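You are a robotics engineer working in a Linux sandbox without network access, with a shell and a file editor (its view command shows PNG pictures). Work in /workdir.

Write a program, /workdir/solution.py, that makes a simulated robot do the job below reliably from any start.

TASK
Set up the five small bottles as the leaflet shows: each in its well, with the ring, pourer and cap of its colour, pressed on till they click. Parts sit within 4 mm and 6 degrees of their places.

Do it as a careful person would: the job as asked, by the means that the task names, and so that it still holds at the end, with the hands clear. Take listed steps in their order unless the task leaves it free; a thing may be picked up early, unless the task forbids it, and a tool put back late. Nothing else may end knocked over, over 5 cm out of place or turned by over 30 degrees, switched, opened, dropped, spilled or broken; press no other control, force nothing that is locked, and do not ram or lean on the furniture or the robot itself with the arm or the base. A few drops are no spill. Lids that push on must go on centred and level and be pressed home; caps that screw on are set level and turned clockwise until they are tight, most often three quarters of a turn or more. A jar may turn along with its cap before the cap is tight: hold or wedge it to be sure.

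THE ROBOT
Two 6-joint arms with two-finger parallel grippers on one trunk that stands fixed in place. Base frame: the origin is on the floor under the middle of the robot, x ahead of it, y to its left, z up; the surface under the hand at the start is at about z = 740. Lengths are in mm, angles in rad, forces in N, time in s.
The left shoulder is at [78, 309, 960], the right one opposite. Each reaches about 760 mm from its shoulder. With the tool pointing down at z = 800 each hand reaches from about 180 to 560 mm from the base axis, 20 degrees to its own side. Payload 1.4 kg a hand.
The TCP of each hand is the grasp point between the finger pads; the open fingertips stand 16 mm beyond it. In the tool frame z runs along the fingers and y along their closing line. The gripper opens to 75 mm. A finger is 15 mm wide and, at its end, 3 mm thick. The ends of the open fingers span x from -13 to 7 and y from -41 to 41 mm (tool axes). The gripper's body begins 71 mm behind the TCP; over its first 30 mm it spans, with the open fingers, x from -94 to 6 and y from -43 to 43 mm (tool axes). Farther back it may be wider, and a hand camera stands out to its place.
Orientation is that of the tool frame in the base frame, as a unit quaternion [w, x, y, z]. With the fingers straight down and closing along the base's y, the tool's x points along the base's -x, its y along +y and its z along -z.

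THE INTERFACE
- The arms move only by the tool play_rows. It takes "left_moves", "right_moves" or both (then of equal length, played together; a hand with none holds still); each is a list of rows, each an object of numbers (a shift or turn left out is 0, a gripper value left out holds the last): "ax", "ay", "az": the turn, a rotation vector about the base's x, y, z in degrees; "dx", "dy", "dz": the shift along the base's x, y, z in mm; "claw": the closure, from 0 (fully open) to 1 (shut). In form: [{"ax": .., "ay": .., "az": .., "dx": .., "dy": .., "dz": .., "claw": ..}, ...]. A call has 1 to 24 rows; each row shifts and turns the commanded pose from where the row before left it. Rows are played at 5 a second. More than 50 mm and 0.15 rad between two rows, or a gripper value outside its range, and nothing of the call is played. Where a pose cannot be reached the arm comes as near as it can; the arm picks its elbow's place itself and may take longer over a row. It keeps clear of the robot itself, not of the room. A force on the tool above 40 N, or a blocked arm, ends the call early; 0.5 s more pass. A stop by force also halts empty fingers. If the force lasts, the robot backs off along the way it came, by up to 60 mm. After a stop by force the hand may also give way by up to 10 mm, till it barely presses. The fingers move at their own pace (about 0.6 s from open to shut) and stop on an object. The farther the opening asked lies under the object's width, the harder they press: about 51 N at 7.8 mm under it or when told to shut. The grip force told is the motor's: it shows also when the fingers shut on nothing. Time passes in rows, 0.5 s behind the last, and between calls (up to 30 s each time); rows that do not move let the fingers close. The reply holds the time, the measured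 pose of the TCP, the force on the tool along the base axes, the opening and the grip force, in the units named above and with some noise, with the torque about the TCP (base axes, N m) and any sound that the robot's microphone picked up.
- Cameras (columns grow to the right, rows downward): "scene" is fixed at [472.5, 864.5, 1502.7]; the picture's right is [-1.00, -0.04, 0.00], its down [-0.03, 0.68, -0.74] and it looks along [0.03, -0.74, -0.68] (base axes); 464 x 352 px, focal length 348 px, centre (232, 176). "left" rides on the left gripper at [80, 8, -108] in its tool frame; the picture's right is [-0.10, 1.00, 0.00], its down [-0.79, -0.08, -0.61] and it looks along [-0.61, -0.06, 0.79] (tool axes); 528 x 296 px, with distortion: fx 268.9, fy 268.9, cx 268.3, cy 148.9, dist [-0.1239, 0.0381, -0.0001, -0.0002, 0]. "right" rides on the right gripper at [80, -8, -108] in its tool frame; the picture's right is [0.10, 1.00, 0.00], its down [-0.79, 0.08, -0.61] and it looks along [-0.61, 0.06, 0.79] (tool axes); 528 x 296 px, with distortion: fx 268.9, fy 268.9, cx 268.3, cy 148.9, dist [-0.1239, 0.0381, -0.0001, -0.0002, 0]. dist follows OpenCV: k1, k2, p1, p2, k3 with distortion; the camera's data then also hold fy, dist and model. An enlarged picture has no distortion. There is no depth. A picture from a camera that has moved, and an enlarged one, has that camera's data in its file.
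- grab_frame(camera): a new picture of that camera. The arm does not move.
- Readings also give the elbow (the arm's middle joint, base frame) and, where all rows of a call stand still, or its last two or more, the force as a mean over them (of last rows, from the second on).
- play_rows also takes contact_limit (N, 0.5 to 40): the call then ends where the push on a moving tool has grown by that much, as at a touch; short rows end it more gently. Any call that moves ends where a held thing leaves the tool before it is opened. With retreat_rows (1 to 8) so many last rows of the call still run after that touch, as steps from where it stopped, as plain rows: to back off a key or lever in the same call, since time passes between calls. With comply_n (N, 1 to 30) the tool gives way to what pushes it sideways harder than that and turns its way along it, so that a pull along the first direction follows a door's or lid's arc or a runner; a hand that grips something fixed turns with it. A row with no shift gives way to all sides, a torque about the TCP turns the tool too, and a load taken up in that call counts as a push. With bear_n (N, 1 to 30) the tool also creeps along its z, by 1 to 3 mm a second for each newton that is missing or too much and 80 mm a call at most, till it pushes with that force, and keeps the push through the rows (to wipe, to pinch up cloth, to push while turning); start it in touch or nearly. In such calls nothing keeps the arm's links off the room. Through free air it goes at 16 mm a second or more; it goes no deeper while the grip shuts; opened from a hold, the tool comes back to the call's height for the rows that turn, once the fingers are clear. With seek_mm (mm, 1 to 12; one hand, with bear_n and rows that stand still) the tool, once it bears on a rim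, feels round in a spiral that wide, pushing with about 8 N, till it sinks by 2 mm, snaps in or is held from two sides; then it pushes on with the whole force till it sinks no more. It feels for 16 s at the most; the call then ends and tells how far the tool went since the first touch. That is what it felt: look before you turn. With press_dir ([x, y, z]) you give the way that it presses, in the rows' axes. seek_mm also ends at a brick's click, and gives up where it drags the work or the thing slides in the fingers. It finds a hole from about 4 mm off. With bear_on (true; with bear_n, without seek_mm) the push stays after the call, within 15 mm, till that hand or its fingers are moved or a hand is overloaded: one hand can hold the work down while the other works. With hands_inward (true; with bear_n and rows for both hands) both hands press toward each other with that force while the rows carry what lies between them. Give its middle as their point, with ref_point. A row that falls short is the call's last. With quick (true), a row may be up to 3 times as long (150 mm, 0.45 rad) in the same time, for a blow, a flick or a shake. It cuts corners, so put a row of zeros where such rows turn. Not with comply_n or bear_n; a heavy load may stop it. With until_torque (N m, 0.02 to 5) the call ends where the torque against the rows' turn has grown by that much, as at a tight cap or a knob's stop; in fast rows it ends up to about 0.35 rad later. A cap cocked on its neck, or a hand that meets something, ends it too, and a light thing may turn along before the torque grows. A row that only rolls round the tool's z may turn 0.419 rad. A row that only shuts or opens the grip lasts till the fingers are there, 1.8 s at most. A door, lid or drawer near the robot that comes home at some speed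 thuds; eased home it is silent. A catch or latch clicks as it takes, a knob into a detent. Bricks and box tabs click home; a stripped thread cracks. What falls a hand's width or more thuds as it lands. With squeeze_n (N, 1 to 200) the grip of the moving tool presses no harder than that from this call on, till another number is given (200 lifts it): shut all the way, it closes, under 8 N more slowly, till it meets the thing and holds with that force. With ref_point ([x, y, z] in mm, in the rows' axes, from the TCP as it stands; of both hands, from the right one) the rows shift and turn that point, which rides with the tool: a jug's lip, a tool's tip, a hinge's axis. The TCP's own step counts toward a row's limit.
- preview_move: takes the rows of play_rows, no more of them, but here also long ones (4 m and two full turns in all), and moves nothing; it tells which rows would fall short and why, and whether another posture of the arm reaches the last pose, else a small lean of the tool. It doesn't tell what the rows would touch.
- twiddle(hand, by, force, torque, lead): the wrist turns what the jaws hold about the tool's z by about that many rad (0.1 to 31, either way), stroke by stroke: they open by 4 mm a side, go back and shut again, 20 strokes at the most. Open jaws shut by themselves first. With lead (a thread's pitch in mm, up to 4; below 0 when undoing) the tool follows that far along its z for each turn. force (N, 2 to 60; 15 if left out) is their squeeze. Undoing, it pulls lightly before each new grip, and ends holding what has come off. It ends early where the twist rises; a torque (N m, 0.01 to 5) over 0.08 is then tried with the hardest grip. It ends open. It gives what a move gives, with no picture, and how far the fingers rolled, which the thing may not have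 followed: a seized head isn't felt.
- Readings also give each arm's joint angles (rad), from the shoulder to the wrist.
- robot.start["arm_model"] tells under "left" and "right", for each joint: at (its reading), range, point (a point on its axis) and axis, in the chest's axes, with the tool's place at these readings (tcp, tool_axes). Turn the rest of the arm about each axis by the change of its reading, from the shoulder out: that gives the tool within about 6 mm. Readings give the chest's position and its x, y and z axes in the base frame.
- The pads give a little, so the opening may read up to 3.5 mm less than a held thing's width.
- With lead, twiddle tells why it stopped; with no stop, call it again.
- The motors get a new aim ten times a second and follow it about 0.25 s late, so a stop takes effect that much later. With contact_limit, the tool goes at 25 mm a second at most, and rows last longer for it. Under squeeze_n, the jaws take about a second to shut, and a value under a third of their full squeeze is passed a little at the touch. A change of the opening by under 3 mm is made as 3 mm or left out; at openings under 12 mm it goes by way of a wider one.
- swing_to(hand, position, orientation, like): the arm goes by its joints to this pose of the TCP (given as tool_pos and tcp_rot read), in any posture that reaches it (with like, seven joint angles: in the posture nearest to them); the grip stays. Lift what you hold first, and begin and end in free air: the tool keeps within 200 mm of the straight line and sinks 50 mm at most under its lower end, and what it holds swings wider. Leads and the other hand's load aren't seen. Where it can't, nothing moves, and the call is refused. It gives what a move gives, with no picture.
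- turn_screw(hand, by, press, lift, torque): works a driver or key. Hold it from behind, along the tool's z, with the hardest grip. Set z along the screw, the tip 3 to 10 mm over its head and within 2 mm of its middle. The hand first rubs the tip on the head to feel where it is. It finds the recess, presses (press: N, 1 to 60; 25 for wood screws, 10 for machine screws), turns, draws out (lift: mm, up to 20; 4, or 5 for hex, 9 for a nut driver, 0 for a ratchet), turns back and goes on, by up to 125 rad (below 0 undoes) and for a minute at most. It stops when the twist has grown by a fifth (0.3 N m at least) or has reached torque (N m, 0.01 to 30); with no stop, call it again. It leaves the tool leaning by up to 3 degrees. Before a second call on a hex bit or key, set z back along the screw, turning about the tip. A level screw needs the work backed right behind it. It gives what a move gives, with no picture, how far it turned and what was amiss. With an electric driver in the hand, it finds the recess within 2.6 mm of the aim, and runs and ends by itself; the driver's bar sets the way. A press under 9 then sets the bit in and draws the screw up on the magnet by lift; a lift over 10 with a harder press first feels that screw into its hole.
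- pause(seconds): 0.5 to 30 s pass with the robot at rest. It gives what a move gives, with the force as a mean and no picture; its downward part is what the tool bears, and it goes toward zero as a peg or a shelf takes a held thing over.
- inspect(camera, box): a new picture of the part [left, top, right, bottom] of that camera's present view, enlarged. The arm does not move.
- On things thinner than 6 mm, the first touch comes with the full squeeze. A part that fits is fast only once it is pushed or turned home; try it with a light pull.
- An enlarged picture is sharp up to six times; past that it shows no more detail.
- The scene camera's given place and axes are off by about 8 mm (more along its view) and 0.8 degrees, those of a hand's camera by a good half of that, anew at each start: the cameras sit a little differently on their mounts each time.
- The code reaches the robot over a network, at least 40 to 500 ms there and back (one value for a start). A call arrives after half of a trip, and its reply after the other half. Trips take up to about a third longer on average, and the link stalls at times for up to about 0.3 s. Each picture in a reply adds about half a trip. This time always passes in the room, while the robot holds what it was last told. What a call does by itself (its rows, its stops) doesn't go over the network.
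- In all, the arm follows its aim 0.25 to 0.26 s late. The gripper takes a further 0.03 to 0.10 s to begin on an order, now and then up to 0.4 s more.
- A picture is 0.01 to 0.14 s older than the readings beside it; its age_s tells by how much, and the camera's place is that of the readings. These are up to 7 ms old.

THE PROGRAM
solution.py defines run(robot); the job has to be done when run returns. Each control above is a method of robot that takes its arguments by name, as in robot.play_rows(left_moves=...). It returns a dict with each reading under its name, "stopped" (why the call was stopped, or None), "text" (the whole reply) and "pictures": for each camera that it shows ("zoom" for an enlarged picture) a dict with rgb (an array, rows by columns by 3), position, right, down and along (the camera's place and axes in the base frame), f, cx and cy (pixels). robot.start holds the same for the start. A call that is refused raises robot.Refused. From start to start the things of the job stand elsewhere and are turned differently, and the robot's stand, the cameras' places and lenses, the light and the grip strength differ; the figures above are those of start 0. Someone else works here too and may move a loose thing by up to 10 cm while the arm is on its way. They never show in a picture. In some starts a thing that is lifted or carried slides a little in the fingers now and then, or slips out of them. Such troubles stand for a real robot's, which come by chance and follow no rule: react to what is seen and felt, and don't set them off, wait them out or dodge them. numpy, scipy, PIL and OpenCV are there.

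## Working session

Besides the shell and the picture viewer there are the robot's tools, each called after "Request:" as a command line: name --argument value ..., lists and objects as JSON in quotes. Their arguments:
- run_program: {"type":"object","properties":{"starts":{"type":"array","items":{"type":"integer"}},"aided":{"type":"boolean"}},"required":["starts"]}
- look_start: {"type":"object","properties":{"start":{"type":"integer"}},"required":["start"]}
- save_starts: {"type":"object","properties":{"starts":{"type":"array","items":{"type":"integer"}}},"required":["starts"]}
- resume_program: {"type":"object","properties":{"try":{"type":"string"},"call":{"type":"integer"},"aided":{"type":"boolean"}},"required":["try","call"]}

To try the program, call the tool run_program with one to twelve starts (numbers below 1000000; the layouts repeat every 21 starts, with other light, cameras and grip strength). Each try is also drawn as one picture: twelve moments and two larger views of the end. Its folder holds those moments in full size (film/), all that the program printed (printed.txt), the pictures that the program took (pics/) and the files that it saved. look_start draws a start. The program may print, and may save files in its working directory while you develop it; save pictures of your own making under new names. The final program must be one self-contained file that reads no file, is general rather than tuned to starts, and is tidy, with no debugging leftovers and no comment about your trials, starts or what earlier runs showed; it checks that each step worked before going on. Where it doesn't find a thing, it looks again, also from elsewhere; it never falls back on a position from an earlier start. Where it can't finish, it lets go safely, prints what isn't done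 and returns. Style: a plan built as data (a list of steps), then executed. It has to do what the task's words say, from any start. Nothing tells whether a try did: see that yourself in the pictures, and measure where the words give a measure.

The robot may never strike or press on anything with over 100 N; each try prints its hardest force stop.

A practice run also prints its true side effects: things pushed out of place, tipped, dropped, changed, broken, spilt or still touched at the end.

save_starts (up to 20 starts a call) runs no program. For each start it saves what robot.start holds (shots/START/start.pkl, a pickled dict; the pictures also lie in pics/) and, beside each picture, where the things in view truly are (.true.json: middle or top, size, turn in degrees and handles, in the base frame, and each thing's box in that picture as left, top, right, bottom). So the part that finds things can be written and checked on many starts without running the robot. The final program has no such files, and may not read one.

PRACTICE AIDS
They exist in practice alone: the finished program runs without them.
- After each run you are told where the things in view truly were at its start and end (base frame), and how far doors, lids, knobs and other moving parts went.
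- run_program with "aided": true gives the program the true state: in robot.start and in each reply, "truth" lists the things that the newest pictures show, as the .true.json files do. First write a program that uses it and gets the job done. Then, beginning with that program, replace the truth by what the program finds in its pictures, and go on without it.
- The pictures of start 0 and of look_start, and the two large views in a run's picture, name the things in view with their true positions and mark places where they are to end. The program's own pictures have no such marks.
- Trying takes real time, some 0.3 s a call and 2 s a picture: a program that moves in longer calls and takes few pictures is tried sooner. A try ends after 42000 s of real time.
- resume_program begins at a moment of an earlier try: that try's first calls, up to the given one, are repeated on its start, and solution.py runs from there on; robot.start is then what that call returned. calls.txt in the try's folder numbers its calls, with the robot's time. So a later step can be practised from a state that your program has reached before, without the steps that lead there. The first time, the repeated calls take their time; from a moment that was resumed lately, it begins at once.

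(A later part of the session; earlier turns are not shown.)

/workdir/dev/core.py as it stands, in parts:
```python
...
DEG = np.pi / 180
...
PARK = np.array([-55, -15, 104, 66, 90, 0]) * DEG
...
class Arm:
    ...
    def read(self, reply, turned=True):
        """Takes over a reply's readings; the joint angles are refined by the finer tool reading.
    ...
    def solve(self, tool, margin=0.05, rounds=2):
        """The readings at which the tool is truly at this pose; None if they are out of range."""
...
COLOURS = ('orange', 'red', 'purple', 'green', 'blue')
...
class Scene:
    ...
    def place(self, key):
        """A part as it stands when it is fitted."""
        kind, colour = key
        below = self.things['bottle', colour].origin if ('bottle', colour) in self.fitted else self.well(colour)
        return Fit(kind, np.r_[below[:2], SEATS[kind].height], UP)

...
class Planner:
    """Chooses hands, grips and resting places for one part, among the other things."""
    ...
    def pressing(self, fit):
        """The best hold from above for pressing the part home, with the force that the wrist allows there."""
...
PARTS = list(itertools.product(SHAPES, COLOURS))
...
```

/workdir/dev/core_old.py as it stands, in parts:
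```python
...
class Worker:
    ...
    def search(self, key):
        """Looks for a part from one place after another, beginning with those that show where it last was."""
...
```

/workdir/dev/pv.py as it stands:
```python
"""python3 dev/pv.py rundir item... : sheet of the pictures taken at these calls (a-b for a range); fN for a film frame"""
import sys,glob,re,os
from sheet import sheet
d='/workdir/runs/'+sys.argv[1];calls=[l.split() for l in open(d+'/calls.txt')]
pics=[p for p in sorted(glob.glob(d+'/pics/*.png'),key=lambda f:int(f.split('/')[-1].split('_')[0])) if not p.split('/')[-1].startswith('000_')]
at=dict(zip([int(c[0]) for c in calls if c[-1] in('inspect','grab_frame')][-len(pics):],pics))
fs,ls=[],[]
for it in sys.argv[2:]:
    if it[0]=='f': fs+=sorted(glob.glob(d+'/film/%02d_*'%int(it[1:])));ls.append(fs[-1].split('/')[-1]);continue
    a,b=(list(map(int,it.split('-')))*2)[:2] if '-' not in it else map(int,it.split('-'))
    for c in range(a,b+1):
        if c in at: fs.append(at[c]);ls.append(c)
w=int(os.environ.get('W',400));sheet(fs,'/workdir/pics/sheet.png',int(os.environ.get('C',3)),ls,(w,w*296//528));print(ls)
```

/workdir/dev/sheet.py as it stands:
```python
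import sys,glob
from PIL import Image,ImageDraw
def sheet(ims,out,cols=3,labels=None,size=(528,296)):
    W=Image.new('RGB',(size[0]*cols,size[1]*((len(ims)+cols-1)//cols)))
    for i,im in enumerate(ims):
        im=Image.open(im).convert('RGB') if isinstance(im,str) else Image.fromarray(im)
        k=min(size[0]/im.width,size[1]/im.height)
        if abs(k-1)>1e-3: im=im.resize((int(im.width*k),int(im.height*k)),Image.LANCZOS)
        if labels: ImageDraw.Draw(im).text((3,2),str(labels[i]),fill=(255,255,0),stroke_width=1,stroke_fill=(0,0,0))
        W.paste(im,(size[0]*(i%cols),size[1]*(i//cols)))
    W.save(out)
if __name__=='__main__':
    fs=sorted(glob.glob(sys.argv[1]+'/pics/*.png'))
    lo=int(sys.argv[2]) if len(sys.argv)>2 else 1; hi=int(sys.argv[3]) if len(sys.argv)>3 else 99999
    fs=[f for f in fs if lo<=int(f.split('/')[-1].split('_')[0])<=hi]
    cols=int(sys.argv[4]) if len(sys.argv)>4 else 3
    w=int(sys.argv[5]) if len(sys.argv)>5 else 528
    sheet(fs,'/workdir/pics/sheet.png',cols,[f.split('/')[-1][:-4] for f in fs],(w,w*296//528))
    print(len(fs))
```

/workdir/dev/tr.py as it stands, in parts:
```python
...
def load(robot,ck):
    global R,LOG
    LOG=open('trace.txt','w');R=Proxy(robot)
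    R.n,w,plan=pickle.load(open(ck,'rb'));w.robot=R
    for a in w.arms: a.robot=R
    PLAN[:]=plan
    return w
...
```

```bash
cd /workdir/runs && show(){ awk -v a=$2 -v b=$3 '$1>=a && $1<=b' 062_start$1/trace.txt | grep -v "alt d" | cut -c1-190; echo; }; show 71 585 615; show 72 538 625; show 73 650 690
```

```text
 587   954 ===== fit ('pourer', 'red') real 758
 587   954 pick ('pourer', 'red') right 81 c1.2 gap40 
 592   964  measure pourer [ 227.7 -233.3  755.8] ax [ -8 -95 -31] mis 0.05 cov 130 was [ 230.7 -235.6  755.8]
 594   968  last look [-24.4  21.7 144.6  32.7  66.4  64.5]
 595   968     refind pourer d [ 0.6 -0.4  2.3] tilt 0.9 mis 0.09 cov 122
 597   973    settle from [-1.1  3.4 -4.8]
 601   978    give up met something q [-25.1  31.3 145.   26.   62.   65.6] tool [ 229.8 -255.1  764.8] gap 39.8
 601   978 !! the red pourer: the right arm met something
 604   983 pick ('pourer', 'red') right 90 c2.8 gap40 
 608   988  measure pourer [ 227.5 -233.4  755.8] ax [ -8 -95 -31] mis 0.06 cov 131 was [ 227.7 -233.3  755.8]
 610   992  last look [-16.   14.7 146.8  31.6  72.5  73.6]
 611   992     refind pourer d [ 0.8 -1.   2.1] tilt 0.9 mis 0.07 cov 126

 538   737     refind ring d [-0.5  0.4  1.5] tilt 1.2 mis 0.28 cov 96
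 538   737  inspect left ring [467.7  16.7 873. ] ax [  2  -1 100] mis 0.28 cov 96 off [-1.   0.6  1.5]
 538   737 ===== fit ('pourer', 'orange') real 654
 538   737 pick ('pourer', 'orange') right 90 c7.3 gap28 
 543   750  measure pourer [ 209.8 -248.3  755.8] ax [ 10  95 -31] mis 0.06 cov 130 was [ 210.4 -247.   755.8]
 545   754  last look [ 38.5  24.4 131.9  43.3  93.4 -44. ]
 546   754     refind pourer d [ 0.1 -0.8  2.4] tilt 0.8 mis 0.04 cov 122
 548   758    settle from [-2.2 -0.  -5.9]
 552   762    give up met something q [ 38.   30.3 133.1  39.1  95.  -44.5] tool [ 213.9 -236.4  766.6] gap 28.4
 552   762 !! the orange pourer: the right arm met something
 555   766 pick ('pourer', 'orange') right 90 c7.1 gap28 
 559   772  measure pourer [ 210.  -248.6  755.8] ax [  9  95 -31] mis 0.05 cov 132 was [ 209.8 -248.3  755.8]
 561   775  last look [ 38.5  24.3 132.2  43.   93.6 -44.6]
 562   775     refind pourer d [-0.3 -0.2  2.7] tilt 1.1 mis 0.04 cov 123
 564   779    settle from [-1.6  0.9 -5. ]
 568   783    give up met something q [ 38.3  29.5 133.7  38.4  94.4 -44.6] tool [ 213.2 -233.9  766.4] gap 28.4
 568   783 !! the orange pourer: the right arm met something
 571   787 pick ('pourer', 'orange') right 98 c7.4 gap40 
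 575   793  measure pourer [ 209.8 -248.5  755.8] ax [  9  95 -31] mis 0.04 cov 131 was [ 210.  -248.6  755.8]
 577   796  last look [ 34.5  17.1 137.1  39.5  89.3 -49.2]
 578   796     refind pourer d [-0.2 -0.4  2.5] tilt 0.7 mis 0.04 cov 119
 586   806  reached err [ 0.6 -0.2 -1.2] turn 0.2
 587   807    shut 20.4
 588   807     refind pourer d [ 0.7 -0.9  2.4] tilt 1.0 mis 0.05 cov 94
 589   809  picked gap 20.4 pourer [15.5 -0.4  6.9] ax [-99   0  16] mis 0.05 cov 94
 589   809 put_in
 593   821     refind ring d [-0.2 -1.7  1.4] tilt 0.4 mis 0.20 cov 88
 593   821     refind pourer d [-0.3  0.4 -1.1] tilt 0.1 mis 0.28 cov 108
 593   821  sight [-0.2 -1.7  1.4] held pourer [16.6  0.   6.8] ax [-99   0  15] mis 0.28 cov 108
 596   824     refind ring d [ 2.  -1.6  0.2] tilt 0.6 mis 0.19 cov 68
 596   824     refind pourer d [ 0.2 -0.2  0.3] tilt 0.1 mis 0.12 cov 85
 596   824  sight [ 2.  -1.6  0.2] held pourer [16.3 -0.2  6.9] ax [-99   0  16] mis 0.12 cov 85
 599   830    give up strayed q [ 53.6  76.1  44.  -42.7 104.1  -4. ] tool [538.2 288.1 955.8] gap 20.4
 599   830 !! the orange pourer: the right arm strayed
 602   835 put_down
 606   847     refind pourer d [0.5 0.8 0. ] tilt 0.2 mis 0.03 cov 99
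 611   855  left at pourer [ 355.  -185.   755.8] ax [ 66  69 -31] mis 1.00 cov 0
 611   855 pick ('pourer', 'orange') left 81 c2.8 gap40 
 617   867  measure pourer [ 362.4 -191.5  755.8] ax [ 60  74 -31] mis 0.13 cov 122 was [ 355.  -185.   755.8]
 619   869  measure pourer [ 362.4 -191.6  755.8] ax [ 60  74 -31] mis 0.12 cov 125 was [ 362.4 -191.5  755.8]
 621   872  last look [44.  64.2 60.6 40.6 62.4 98.8]
 622   872     refind pourer d [-0.4 -0.8  1.6] tilt 0.6 mis 0.06 cov 125

 651  1051  measure pourer [394.9 393.7 755.8] ax [ 74  60 -31] mis 0.06 cov 133 was [400.  385.  755.8]
 653  1054  measure pourer [395.  393.8 755.8] ax [ 74  60 -31] mis 0.06 cov 129 was [394.9 393.7 755.8]
 653  1054 !! the red pourer: it lies differently now
 653  1054 pick ('pourer', 'red') left 81 c2.4 gap40 
 657  1058  measure pourer [394.9 393.5 755.8] ax [ 74  60 -31] mis 0.06 cov 133 was [395.  393.8 755.8]
 659  1061  last look [-26.5  68.6  52.7  82.3  74.9  11. ]
 660  1061     refind pourer d [0.3 0.7 1. ] tilt 0.7 mis 0.05 cov 109
 668  1073    settle from [  0.4  -1.7 -11.4]
 671  1076    give up met something q [-25.6  67.8  59.1  77.8  74.6  12.6] tool [405.7 406.1 769.5] gap 39.8
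 671  1076 !! the red pourer: the left arm met something
 674  1080 pick ('pourer', 'red') left 90 c2.5 gap40 
 678  1085  measure pourer [395.3 392.9 755.8] ax [ 74  60 -31] mis 0.06 cov 131 was [394.9 393.5 755.8]
 680  1088  last look [-21.4  58.4  67.2  70.4  85.1  17.7]
 681  1088     refind pourer d [ 0.3 -0.6  0.9] tilt 0.8 mis 0.04 cov 120
 683  1092  reached err [-0.4 -0.5  0.2] turn 0.1
 684  1094    shut 20.4
 685  1094     refind pourer d [-0.5 -0.1  1.6] tilt 1.0 mis 0.05 cov 86
 686  1096  picked gap 20.4 pourer [14.7  0.2  6.3] ax [-100    0    2] mis 0.05 cov 86
 686  1096 put_in
 690  1109     refind ring d [ 0.5  0.3 -0.7] tilt 0.6 mis 0.26 cov 61
 690  1109     refind pourer d [-0.3  0.1 -0.3] tilt 0.2 mis 0.04 cov 86
 690  1109  sight [ 0.5  0.3 -0.7] held pourer [15.   0.2  6.1] ax [-100    0    1] mis 0.04 cov 86
```

```bash
cd /workdir/dev && python3 pv.py 062_start73 655-679 && cd ../runs && show(){ awk -v a=$2 -v b=$3 '$1>=a && $1<=b' 062_start$1/trace.txt | grep -v "alt d" | cut -c1-190; echo; }; show 73 660 671;  show 75 722 760; show 46 1122 1150
```

```text
[657, 660, 678]
 660  1061     refind pourer d [0.3 0.7 1. ] tilt 0.7 mis 0.05 cov 109
 668  1073    settle from [  0.4  -1.7 -11.4]
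 671  1076    give up met something q [-25.6  67.8  59.1  77.8  74.6  12.6] tool [405.7 406.1 769.5] gap 39.8
 671  1076 !! the red pourer: the left arm met something

 722  1150 press
 726  1158     refind pourer d [-1.5 -2.3  3.7] tilt 0.5 mis 0.33 cov 54
 726  1158  inspect right pourer [502.5  12.6 903.2] ax [ -1  -1 100] mis 0.33 cov 54 off [ 2.5 -1.   3.7]
 736  1172  reached err [1.4 1.4 2.9] turn 1.2
 737  1174    shut 0.0
 740  1179 !! the purple pourer: the fingers did not close on it as they should
 740  1179 press
 745  1191     refind pourer d [-2.3  1.7  3.7] tilt 0.4 mis 0.30 cov 53
 745  1191  inspect left pourer [500.3  14.3 903.2] ax [  0   1 100] mis 0.30 cov 53 off [0.2 0.7 3.7]
 749  1200  reached err [-0.3  0.3 -0.6] turn 0.3
 750  1201    shut 20.1
 752  1204    push 12 [496.1  18.1 922. ]
 753  1205    push 16 [495.6  18.3 921. ]
 754  1206    >> heard: snap
 754  1206    push 20 [493.6  19.1 916. ]
 757  1212 ===== fit ('pourer', 'green') real 923
 757  1212 pick ('pourer', 'green') right 90 c2.0 gap40 

1122  1707    shut 16.7
1123  1707     refind cap d [ 0.5  0.6 -2.4] tilt 3.1 mis 0.44 cov 53
1124  1710  picked gap 16.7 cap [15.6 -1.  22.7] ax [-89   1 -45] mis 0.36 cov 61
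1124  1710 put_in
1129  1724     refind pourer d [ 0.5  1.1 -0.2] tilt 0.0 mis 0.28 cov 63
1129  1724     refind cap d [-5.1  2.3 -2.8] tilt 0.5 mis 0.34 cov 37
1129  1724  sight [ 0.5  1.1 -0.2] held cap [18.3  0.2 21.5] ax [-91   1 -41] mis 0.30 cov 45
1134  1730     refind pourer d [-0.   1.6 -0.2] tilt 0.1 mis 0.19 cov 48
1134  1730     refind cap d [ 0.4  0.1 -0.2] tilt 2.1 mis 0.50 cov 32
1134  1730  sight [-0.   1.6 -0.2] held cap [13.8  0.3 28.3] ax [-90   1 -44] mis 0.38 cov 40
1136  1733  hover [ 0.6  0.3 33.8] lean 2.1 
1138  1738  lowered False [14.1 -1.9 24.9]
1138  1738 !! the purple cap did not go in; lining it up again
1143  1743     refind pourer d [ 0.5  1.7 -0.4] tilt 0.1 mis 0.28 cov 58
1143  1743     refind cap d [-6.8  1.1 -1.3] tilt 3.6 mis 0.23 cov 53
1143  1743  sight [ 0.5  1.7 -0.4] held cap [18.4  0.1 21.8] ax [-92   2 -38] mis 0.23 cov 53
1146  1748     refind pourer d [ 0.3  0.4 -0.1] tilt 0.0 mis 0.19 cov 56
1146  1748     refind cap d [-0.8  0.1  1.5] tilt 2.9 mis 0.34 cov 37
1146  1748  sight [ 0.3  0.4 -0.1] held cap [18.   0.1 19. ] ax [-91   1 -41] mis 0.33 cov 39
1147  1749  hover [ 0.5 -0.2 32.3] lean 3.1 
```

View /workdir/pics/sheet.png

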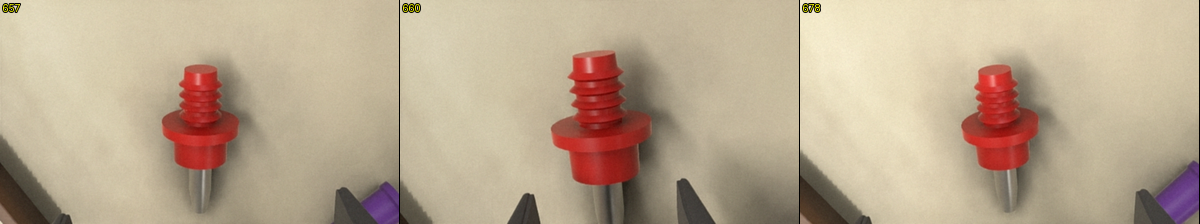

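```bash
cd /workdir/runs && sed -n '660,672p' 062_start73/calls.txt | cut -c1-260; sed -n '726,738p' 062_start75/calls.txt | cut -c1-260; cd ../dev; python3 pv.py 062_start75 715-746; cat t26.py | head -20
```

```text
660 1061.5 s inspect
661 1063.6 s play_rows
662 1064.6 s play_rows
663 1065.8 s play_rows
664 1066.8 s play_rows
665 1067.9 s play_rows
666 1069.1 s play_rows
667 1070.1 s play_rows
668 1072.9 s play_rows
669 1073.9 s play_rows
670 1075.0 s play_rows
671 1076.0 s play_rows
672 1077.5 s play_rows
726 1157.9 s inspect
727 1159.6 s play_rows
728 1161.2 s play_rows
729 1163.5 s play_rows
730 1166.0 s play_rows
731 1167.1 s play_rows
732 1168.2 s play_rows
733 1169.2 s play_rows
734 1170.3 s play_rows
735 1171.4 s play_rows
736 1172.4 s play_rows
737 1173.9 s play_rows
738 1175.2 s play_rows
[715, 726, 745]
import sys,glob;from core import *
import pickle
np.set_printoptions(precision=1,suppress=True,linewidth=200)
n,w,plan=pickle.load(open(sys.argv[1],'rb'));S=w.scene;arm=w.arms[0 if sys.argv[2]=='left' else 1]
q=np.array(eval(sys.argv[3]))*DEG;gap=float(sys.argv[4]);sp=S.space(tuple(sys.argv[5:7]))
print('rack',S.rack[:2,3],heading(S.rack[:3,0])/DEG,'tool',arm.tool_at(q)[:3,3],arm.tool_at(q)[:3,:3])
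balls=hand_balls(arm,gap)
_, (_, _, elbow, wrist, knuckle, _), axes = chain(arm.side, q + arm.build.numbers[Build.ZEROS])
motor = knuckle + 65 * arm.side * axes[4]
links = np.vstack([np.linspace(wrist, elbow, 5)[:4], motor, 0.6 * motor + 0.4 * wrist])
pts=np.vstack([apply(arm.tool_at(q), balls[:, :3]), apply(arm.build.base, links)]);radii=np.r_[balls[:, 3], 42, 38, 38, 38, 39, 34]
d=sp.distance(pts)-radii;t=pts[:,2]-TABLE-radii
for i in np.argsort(d)[:5]: print('thing',i,len(balls),pts[i],radii[i],'%.1f'%d[i])
for i in np.argsort(t)[:4]: print('table',i,pts[i],radii[i],'%.1f'%t[i])
print(arm.build.numbers[:6]/DEG,arm.build.numbers[10:13],arm.build.numbers[13:16]/DEG,arm.build.numbers[16:19],arm.build.numbers[19:]/DEG)
```

View /workdir/pics/sheet.png

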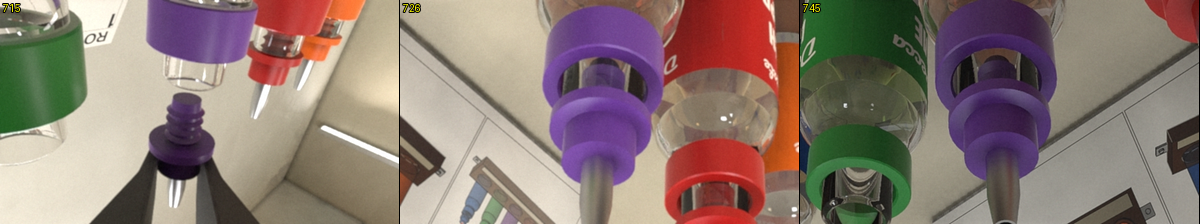

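```bash
cd /workdir/dev && cat > t33.py <<'EOF'
# press postures for all wells: t33.py ck...
import sys,pickle
from core import *
np.set_printoptions(precision=0,suppress=True,linewidth=200)
for ck in sys.argv[1:]:
    n,w,plan=pickle.load(open(ck,'rb'));S=w.scene;both=list(S.arms);s=''
    for k in PARTS: S.things[k]=S.place(k)
    for c in COLOURS:
        for a in both:
            S.arms=[a];a.q=PARK+0.3;P=Planner(S,('pourer',c));h=P.pressing(S.things['pourer',c])
            s+=' %s:%s'%(a.name[0],'%d/%d/%.1f'%(h.grip.slant,a.solve(h.tool)[2]/DEG,h.cost) if h else '-')
        s+=' |'
    print(ck.split('/')[-2][-2:],s)
EOF
python3 t33.py $(for s in 75 69 64 71 46; do ls /workdir/runs/062_start$s/ck_* | head -1; done)
```

```text
75  l:22/61/0.0 r:52/37/7.4 | l:22/57/0.0 r:42/51/3.8 | l:24/49/0.3 r:28/47/0.6 | l:30/49/1.9 r:20/59/0.0 | l:38/50/3.8 r:14/68/0.0 |
69  l:30/54/0.1 r:- | l:30/53/0.1 r:50/47/6.4 | l:30/50/0.6 r:38/49/3.4 | l:36/51/1.7 r:28/49/0.4 | l:42/51/3.2 r:20/58/0.0 |
64  l:32/47/1.2 r:- | l:30/50/0.4 r:- | l:28/50/0.2 r:- | l:30/49/0.5 r:50/51/5.3 | l:32/50/1.4 r:36/48/2.3 |
71  l:28/56/0.0 r:- | l:28/61/0.0 r:- | l:28/60/0.0 r:50/51/5.9 | l:28/54/0.0 r:34/48/2.7 | l:32/50/0.5 r:26/55/0.0 |
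46  l:22/57/0.0 r:- | l:18/59/0.0 r:- | l:16/61/0.0 r:- | l:14/57/0.0 r:46/48/5.1 | l:16/57/0.0 r:32/48/1.7 |
```

```bash
cd /workdir/runs && python3 - <<'EOF'
import re,glob,numpy as np,collections
D=collections.defaultdict(list);E=collections.defaultdict(list)
for f in glob.glob('062_*/trace.txt'):
    key=None;L=open(f).read().split('\n')
    for i,l in enumerate(L):
        m=re.search(r"===== (\w+) \('(\w+)', '(\w+)'\)",l)
        if m: key=m.groups()
        m=re.search(r'inspect (\w+) .* off \[(.*)\]',l)
        if m: D[key].append([float(x) for x in m.group(2).split()])
        m=re.search(r'shut ([\d.]+)',l)
        if m and key and any('inspect' in x for x in L[i-3:i]) : E[key[1]].append(float(m.group(1)))
np.set_printoptions(precision=1,suppress=True)
for k in sorted(D,key=str): print(k,len(D[k]),np.mean(D[k],0),np.std(D[k],0),np.abs(D[k]).max(0))
for k in E: print(k,np.sort(E[k]))
EOF
```

```text
('check', 'bottle', 'blue') 12 [-0.6 -0.8  0.4] [0.5 0.9 0.5] [1.2 2.  1.2]
('check', 'bottle', 'green') 12 [-0.5 -0.9  0.1] [0.6 1.  0.4] [1.8 2.8 0.9]
('check', 'bottle', 'orange') 12 [-0.4  1.1  0.2] [1.3 0.6 0.5] [4.6 1.9 1.3]
('check', 'bottle', 'purple') 12 [-0.1 -0.5  0. ] [0.6 1.4 0.4] [1.5 3.8 0.8]
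('check', 'bottle', 'red') 12 [ 0.1 -0.6 -0. ] [0.4 0.6 0.5] [0.8 1.6 1. ]
('check', 'cap', 'blue') 12 [-1.5  1.7  1.3] [0.7 0.7 0.3] [3.  2.7 1.9]
('check', 'cap', 'green') 12 [-1.6  1.8  1.2] [1.2 0.7 0.5] [4.  2.5 2.2]
('check', 'cap', 'orange') 12 [-1.6 -0.6  0.6] [0.8 1.2 0.7] [3.5 2.6 2.1]
('check', 'cap', 'purple') 12 [-3.2  1.3  1.7] [1.4 1.  0.7] [5.8 2.7 3. ]
('check', 'cap', 'red') 12 [-2.7  0.8  1.2] [1.  0.9 0.7] [4.4 2.4 2.4]
('fit', 'bottle', 'blue') 12 [-1.3 -0.4  0.4] [0.9 1.3 0.3] [2.4 3.5 0.9]
('fit', 'bottle', 'green') 12 [-0.9 -0.1  0.3] [0.8 1.  0.4] [2.1 1.9 1.2]
('fit', 'bottle', 'orange') 12 [-0.1 -0.8  0.3] [1.2 0.7 0.8] [2.9 2.2 2.2]
('fit', 'bottle', 'purple') 12 [-1.2 -0.9  0.5] [1.  1.2 0.9] [3.8 2.7 2.9]
('fit', 'bottle', 'red') 12 [-1.1 -0.7  0.1] [1.2 1.1 0.4] [3.9 2.7 0.7]
('fit', 'cap', 'blue') 12 [-0.9  1.6  2.6] [1.7 1.3 0.7] [5.5 3.9 4.5]
('fit', 'cap', 'green') 12 [-1.   1.9  2.6] [1.2 0.8 0.4] [2.4 4.1 3.2]
('fit', 'cap', 'orange') 12 [-1.4 -0.8  2. ] [0.7 1.  0.6] [2.7 2.3 3.2]
('fit', 'cap', 'purple') 12 [-1.9  1.3  2.4] [1.2 1.  0.5] [5.1 2.9 3.3]
('fit', 'cap', 'red') 12 [-1.6  1.6  2. ] [0.8 0.9 0.5] [2.9 3.5 3.2]
('fit', 'pourer', 'blue') 12 [-0.6  1.5  3.2] [1.2 0.6 0.6] [3.2 2.6 4.5]
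('fit', 'pourer', 'green') 12 [-0.4  1.5  2.9] [1.2 0.7 0.5] [2.8 2.6 3.8]
('fit', 'pourer', 'orange') 12 [-0.6 -0.8  2.3] [0.6 0.9 0.6] [1.8 2.  3.8]
('fit', 'pourer', 'purple') 13 [-1.2  0.9  2.9] [1.5 1.2 0.6] [4.6 2.2 3.9]
('fit', 'pourer', 'red') 12 [-1.   0.9  2.3] [0.8 0.7 0.6] [2.7 2.1 3.6]
('fit', 'ring', 'blue') 12 [-0.5  1.1  1.7] [0.9 0.8 0.5] [2.6 2.4 2.5]
('fit', 'ring', 'green') 12 [-0.2  1.2  1.3] [0.7 0.7 0.5] [1.8 2.4 2.3]
('fit', 'ring', 'orange') 12 [-0.1 -0.6  1. ] [0.6 1.6 0.5] [1.5 3.2 2. ]
('fit', 'ring', 'purple') 12 [-0.1  1.   1.3] [0.6 1.  0.5] [1.4 2.5 2.4]
('fit', 'ring', 'red') 12 [-0.6  0.8  1. ] [0.5 1.1 0.6] [1.7 2.5 2.4]
pourer [ 0.  20.1 20.1 20.1 20.1 20.2 20.2 20.2 20.2 20.3 20.3 20.3 20.3 20.3
 20.3 20.3 20.3 20.3 20.3 20.3 20.3 20.3 20.3 20.4 20.4 20.4 20.4 20.4
 20.4 20.4 20.4 20.4 20.4 20.4 20.4 20.4 20.4 20.5 20.5 20.5 20.5 20.5
 20.5 20.5 20.5 20.5 20.7 20.7 20.7 20.7 20.7 20.7 20.7 20.7 20.7 21.
 21.  21.1 21.1 21.1 21.1]
cap [15.2 15.2 15.2 15.2 15.3 15.3 15.4 15.4 15.4 15.4 15.4 15.5 15.5 15.5
 15.5 15.5 15.6 15.6 15.6 15.6 15.6 15.6 15.6 15.7 15.7 15.7 15.7 15.7
 15.8 15.9 15.9 16.  16.  16.  16.1 16.2 16.2 16.2 16.2 16.3 16.3 16.3
 16.3 16.3 16.3 16.3 16.3 16.4 16.4 16.4 16.4 16.5 16.5 16.5 16.5 16.5
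 16.5 16.5 16.7 16.8]
```

```bash
cd /workdir/dev && cat rfv.py; cd ../runs; show(){ awk -v a=$2 -v b=$3 '$1>=a && $1<=b' 062_start$1/trace.txt | grep -v "alt d" | cut -c1-190; echo; }; show 66 1020 1046; show 70 992 1017; ls 062_start46/rf_11[234]*
```

```text
"""python3 dev/rfv.py out.png file... : shows refind inputs (guess blue, fit green, outline points white/red)"""
import sys;sys.path.insert(0,'/workdir/dev')
import core,pickle,types
from core import *
np.set_printoptions(precision=1,suppress=True,linewidth=200)
def load(f):
    raw,lens,camera,gains,colour,guess,a,k,fit=pickle.load(open(f,'rb'))
    p=Picture.__new__(Picture);p.raw,p.lens,p.camera=raw,lens,camera;p.arm=types.SimpleNamespace(gains=gains)
    return p,colour,guess,a,k,fit
def draw(im,p,fit,col):
    h,w=im.shape[:2];px=np.stack(np.meshgrid(np.arange(0,w,1.),np.arange(0,h,1.)),2).reshape(-1,2)
    d=np.concatenate([outside(fit.kind,p.camera,fit.origin,fit.axis,p.lens.rays(c))[0] for c in np.array_split(px,12)]).reshape(h,w)
    cs=cv2.findContours((d<0).astype(np.uint8),cv2.RETR_LIST,cv2.CHAIN_APPROX_NONE)[0];cv2.drawContours(im,cs,-1,col,1)
def show(f):
    p,colour,guess,a,k,old=load(f);fit=refind(p,colour,guess,*a,**k)
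    im=np.clip(255*(np.clip(p.image,0,255)/255)**0.75,0,255).astype(np.uint8)
    draw(im,p,guess,(0,80,255))
    if fit: draw(im,p,fit,(0,255,0))
    ms=p.blobs('warm' if colour in WARM and guess.kind!='bottle' else colour,25)
    if ms:
        rays,behind=p.outline(np.max(ms,axis=0),400)
        for r,b in zip(rays*p.lens.stretch(rays)*p.lens.f+p.lens.centre,behind): cv2.circle(im,(int(r[0]),int(r[1])),1,(255,255,255) if b.max()>62 else (255,0,255),-1)
    t=f.split('/')[-1][3:-4]+(' none' if fit is None else ' %s mis %.2f cov %.0f'%(fit.middle-guess.middle,fit.misfit,fit.covered))
    cv2.putText(im,t,(4,14),0,0.45,(255,255,0),1);return im
if __name__=='__main__':
    ims=[show(f) for f in sys.argv[2:]];ims+=[ims[0]*0]*(len(ims)%2)
    ims=[cv2.resize(i,(528,296)) for i in ims]
    cv2.imwrite(sys.argv[1],np.vstack([np.hstack(ims[i:i+2]) for i in range(0,len(ims),2)])[...,::-1])
1022  1392     refind pourer d [ 0.1 -1.1  0.4] tilt 0.1 mis 0.15 cov 79
1022  1392     refind cap d [ 1.6 -0.7 -0.9] tilt 1.5 mis 0.26 cov 45
1022  1392  sight [ 0.1 -1.1  0.4] held cap [20.3 -0.2 15.2] ax [-96   0 -28] mis 0.26 cov 45
1029  1398     refind pourer d [-0.1 -0.2 -0.5] tilt 0.3 mis 0.15 cov 77
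1029  1398     refind cap d [ 0.2 -0.2  0. ] tilt 2.1 mis 0.38 cov 39
1029  1398  sight [-0.1 -0.2 -0.5] held cap [16.8 -0.7 18. ] ax [-99   0 -11] mis 0.37 cov 50
1030  1400  hover [ 0.3 -0.4 33.1] lean 10.5 
1036  1414  lowered False [ 2.8 -1.3  7.1]
1036  1414 !! the purple cap did not go in; lining it up again
1041  1421     refind pourer d [-0.3 -1.   0.4] tilt 0.2 mis 0.16 cov 77
1041  1421     refind cap d [-4.7  2.2 -1.8] tilt 4.4 mis 0.22 cov 44
1041  1421  sight [-0.3 -1.   0.4] held cap [20.  -0.1 14.8] ax [-98   0 -18] mis 0.22 cov 44
1045  1427     refind pourer d [0.7 2.  0.1] tilt 0.1 mis 0.11 cov 67
1045  1427     refind cap d [ 1.3 -0.8  1. ] tilt 0.8 mis 0.31 cov 44
1045  1427  sight [0.7 2.  0.1] held cap [19.3 -0.5 16. ] ax [-98   0 -22] mis 0.31 cov 44

 992  1551  reached err [-0.7 -0.8  0.3] turn 0.7
 993  1553    shut 15.7
 994  1553     refind cap d [ 1.6 -1.5 -2.2] tilt 0.6 mis 0.18 cov 40
 995  1555  picked gap 15.7 cap [19.2  0.2 17.6] ax [-95   1 -31] mis 0.18 cov 40
 995  1555 put_in
 999  1565     refind pourer d [ 3.8  1.9 -0.3] tilt 0.7 mis 0.17 cov 81
 999  1565     refind cap d [-1.6 -1.6 -1. ] tilt 2.4 mis 0.13 cov 52
 999  1565  sight [ 3.8  1.9 -0.3] held cap [20.7  0.1 16.4] ax [-94   1 -35] mis 0.13 cov 52
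1002  1570     refind pourer d [ 0.3 -1.3 -0.1] tilt 0.0 mis 0.22 cov 37
1002  1570     refind cap d [ 0.5 -0.   0.5] tilt 0.3 mis 0.19 cov 47
1002  1570  sight [ 0.3 -1.3 -0.1] held cap [20.  -0.2 16.6] ax [-93   1 -36] mis 0.19 cov 47
1005  1574  hover [-0.5  0.4 31.4] lean 0.9 
1007  1578  lowered False [ 6.2  6.8 23.9]
1007  1578 !! the purple cap did not go in; lining it up again
1012  1585     refind pourer d [ 3.5  2.6 -0.4] tilt 1.0 mis 0.19 cov 79
1012  1585     refind cap d [-0.4  0.2 -0.5] tilt 0.2 mis 0.15 cov 51
1012  1585  sight [ 3.5  2.6 -0.4] held cap [20.6  0.2 16.6] ax [-94   1 -35] mis 0.15 cov 51
1016  1591     refind pourer d [-0.7 -0.7  0.2] tilt 0.0 mis 0.24 cov 37
1016  1591     refind cap d [-0.3  0.7 -0.3] tilt 3.0 mis 0.21 cov 49
1016  1591  sight [-0.7 -0.7  0.2] held cap [20.5  0.9 17.8] ax [-92   0 -40] mis 0.21 cov 49

062_start46/rf_1123_cap.pkl
062_start46/rf_1129_cap.pkl
062_start46/rf_1129_pourer.pkl
062_start46/rf_1134_cap.pkl
062_start46/rf_1134_pourer.pkl
062_start46/rf_1143_cap.pkl
062_start46/rf_1143_pourer.pkl
062_start46/rf_1146_cap.pkl
062_start46/rf_1146_pourer.pkl
```

```bash
cd /workdir && python3 dev/rfv.py pics/sheet.png runs/062_start46/rf_1129_cap.pkl runs/062_start46/rf_1134_cap.pkl runs/062_start66/rf_1022_cap.pkl runs/062_start66/rf_1029_cap.pkl runs/062_start70/rf_1002_cap.pkl runs/062_start70/rf_1002_pourer.pkl
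```

```text
(no output)
```

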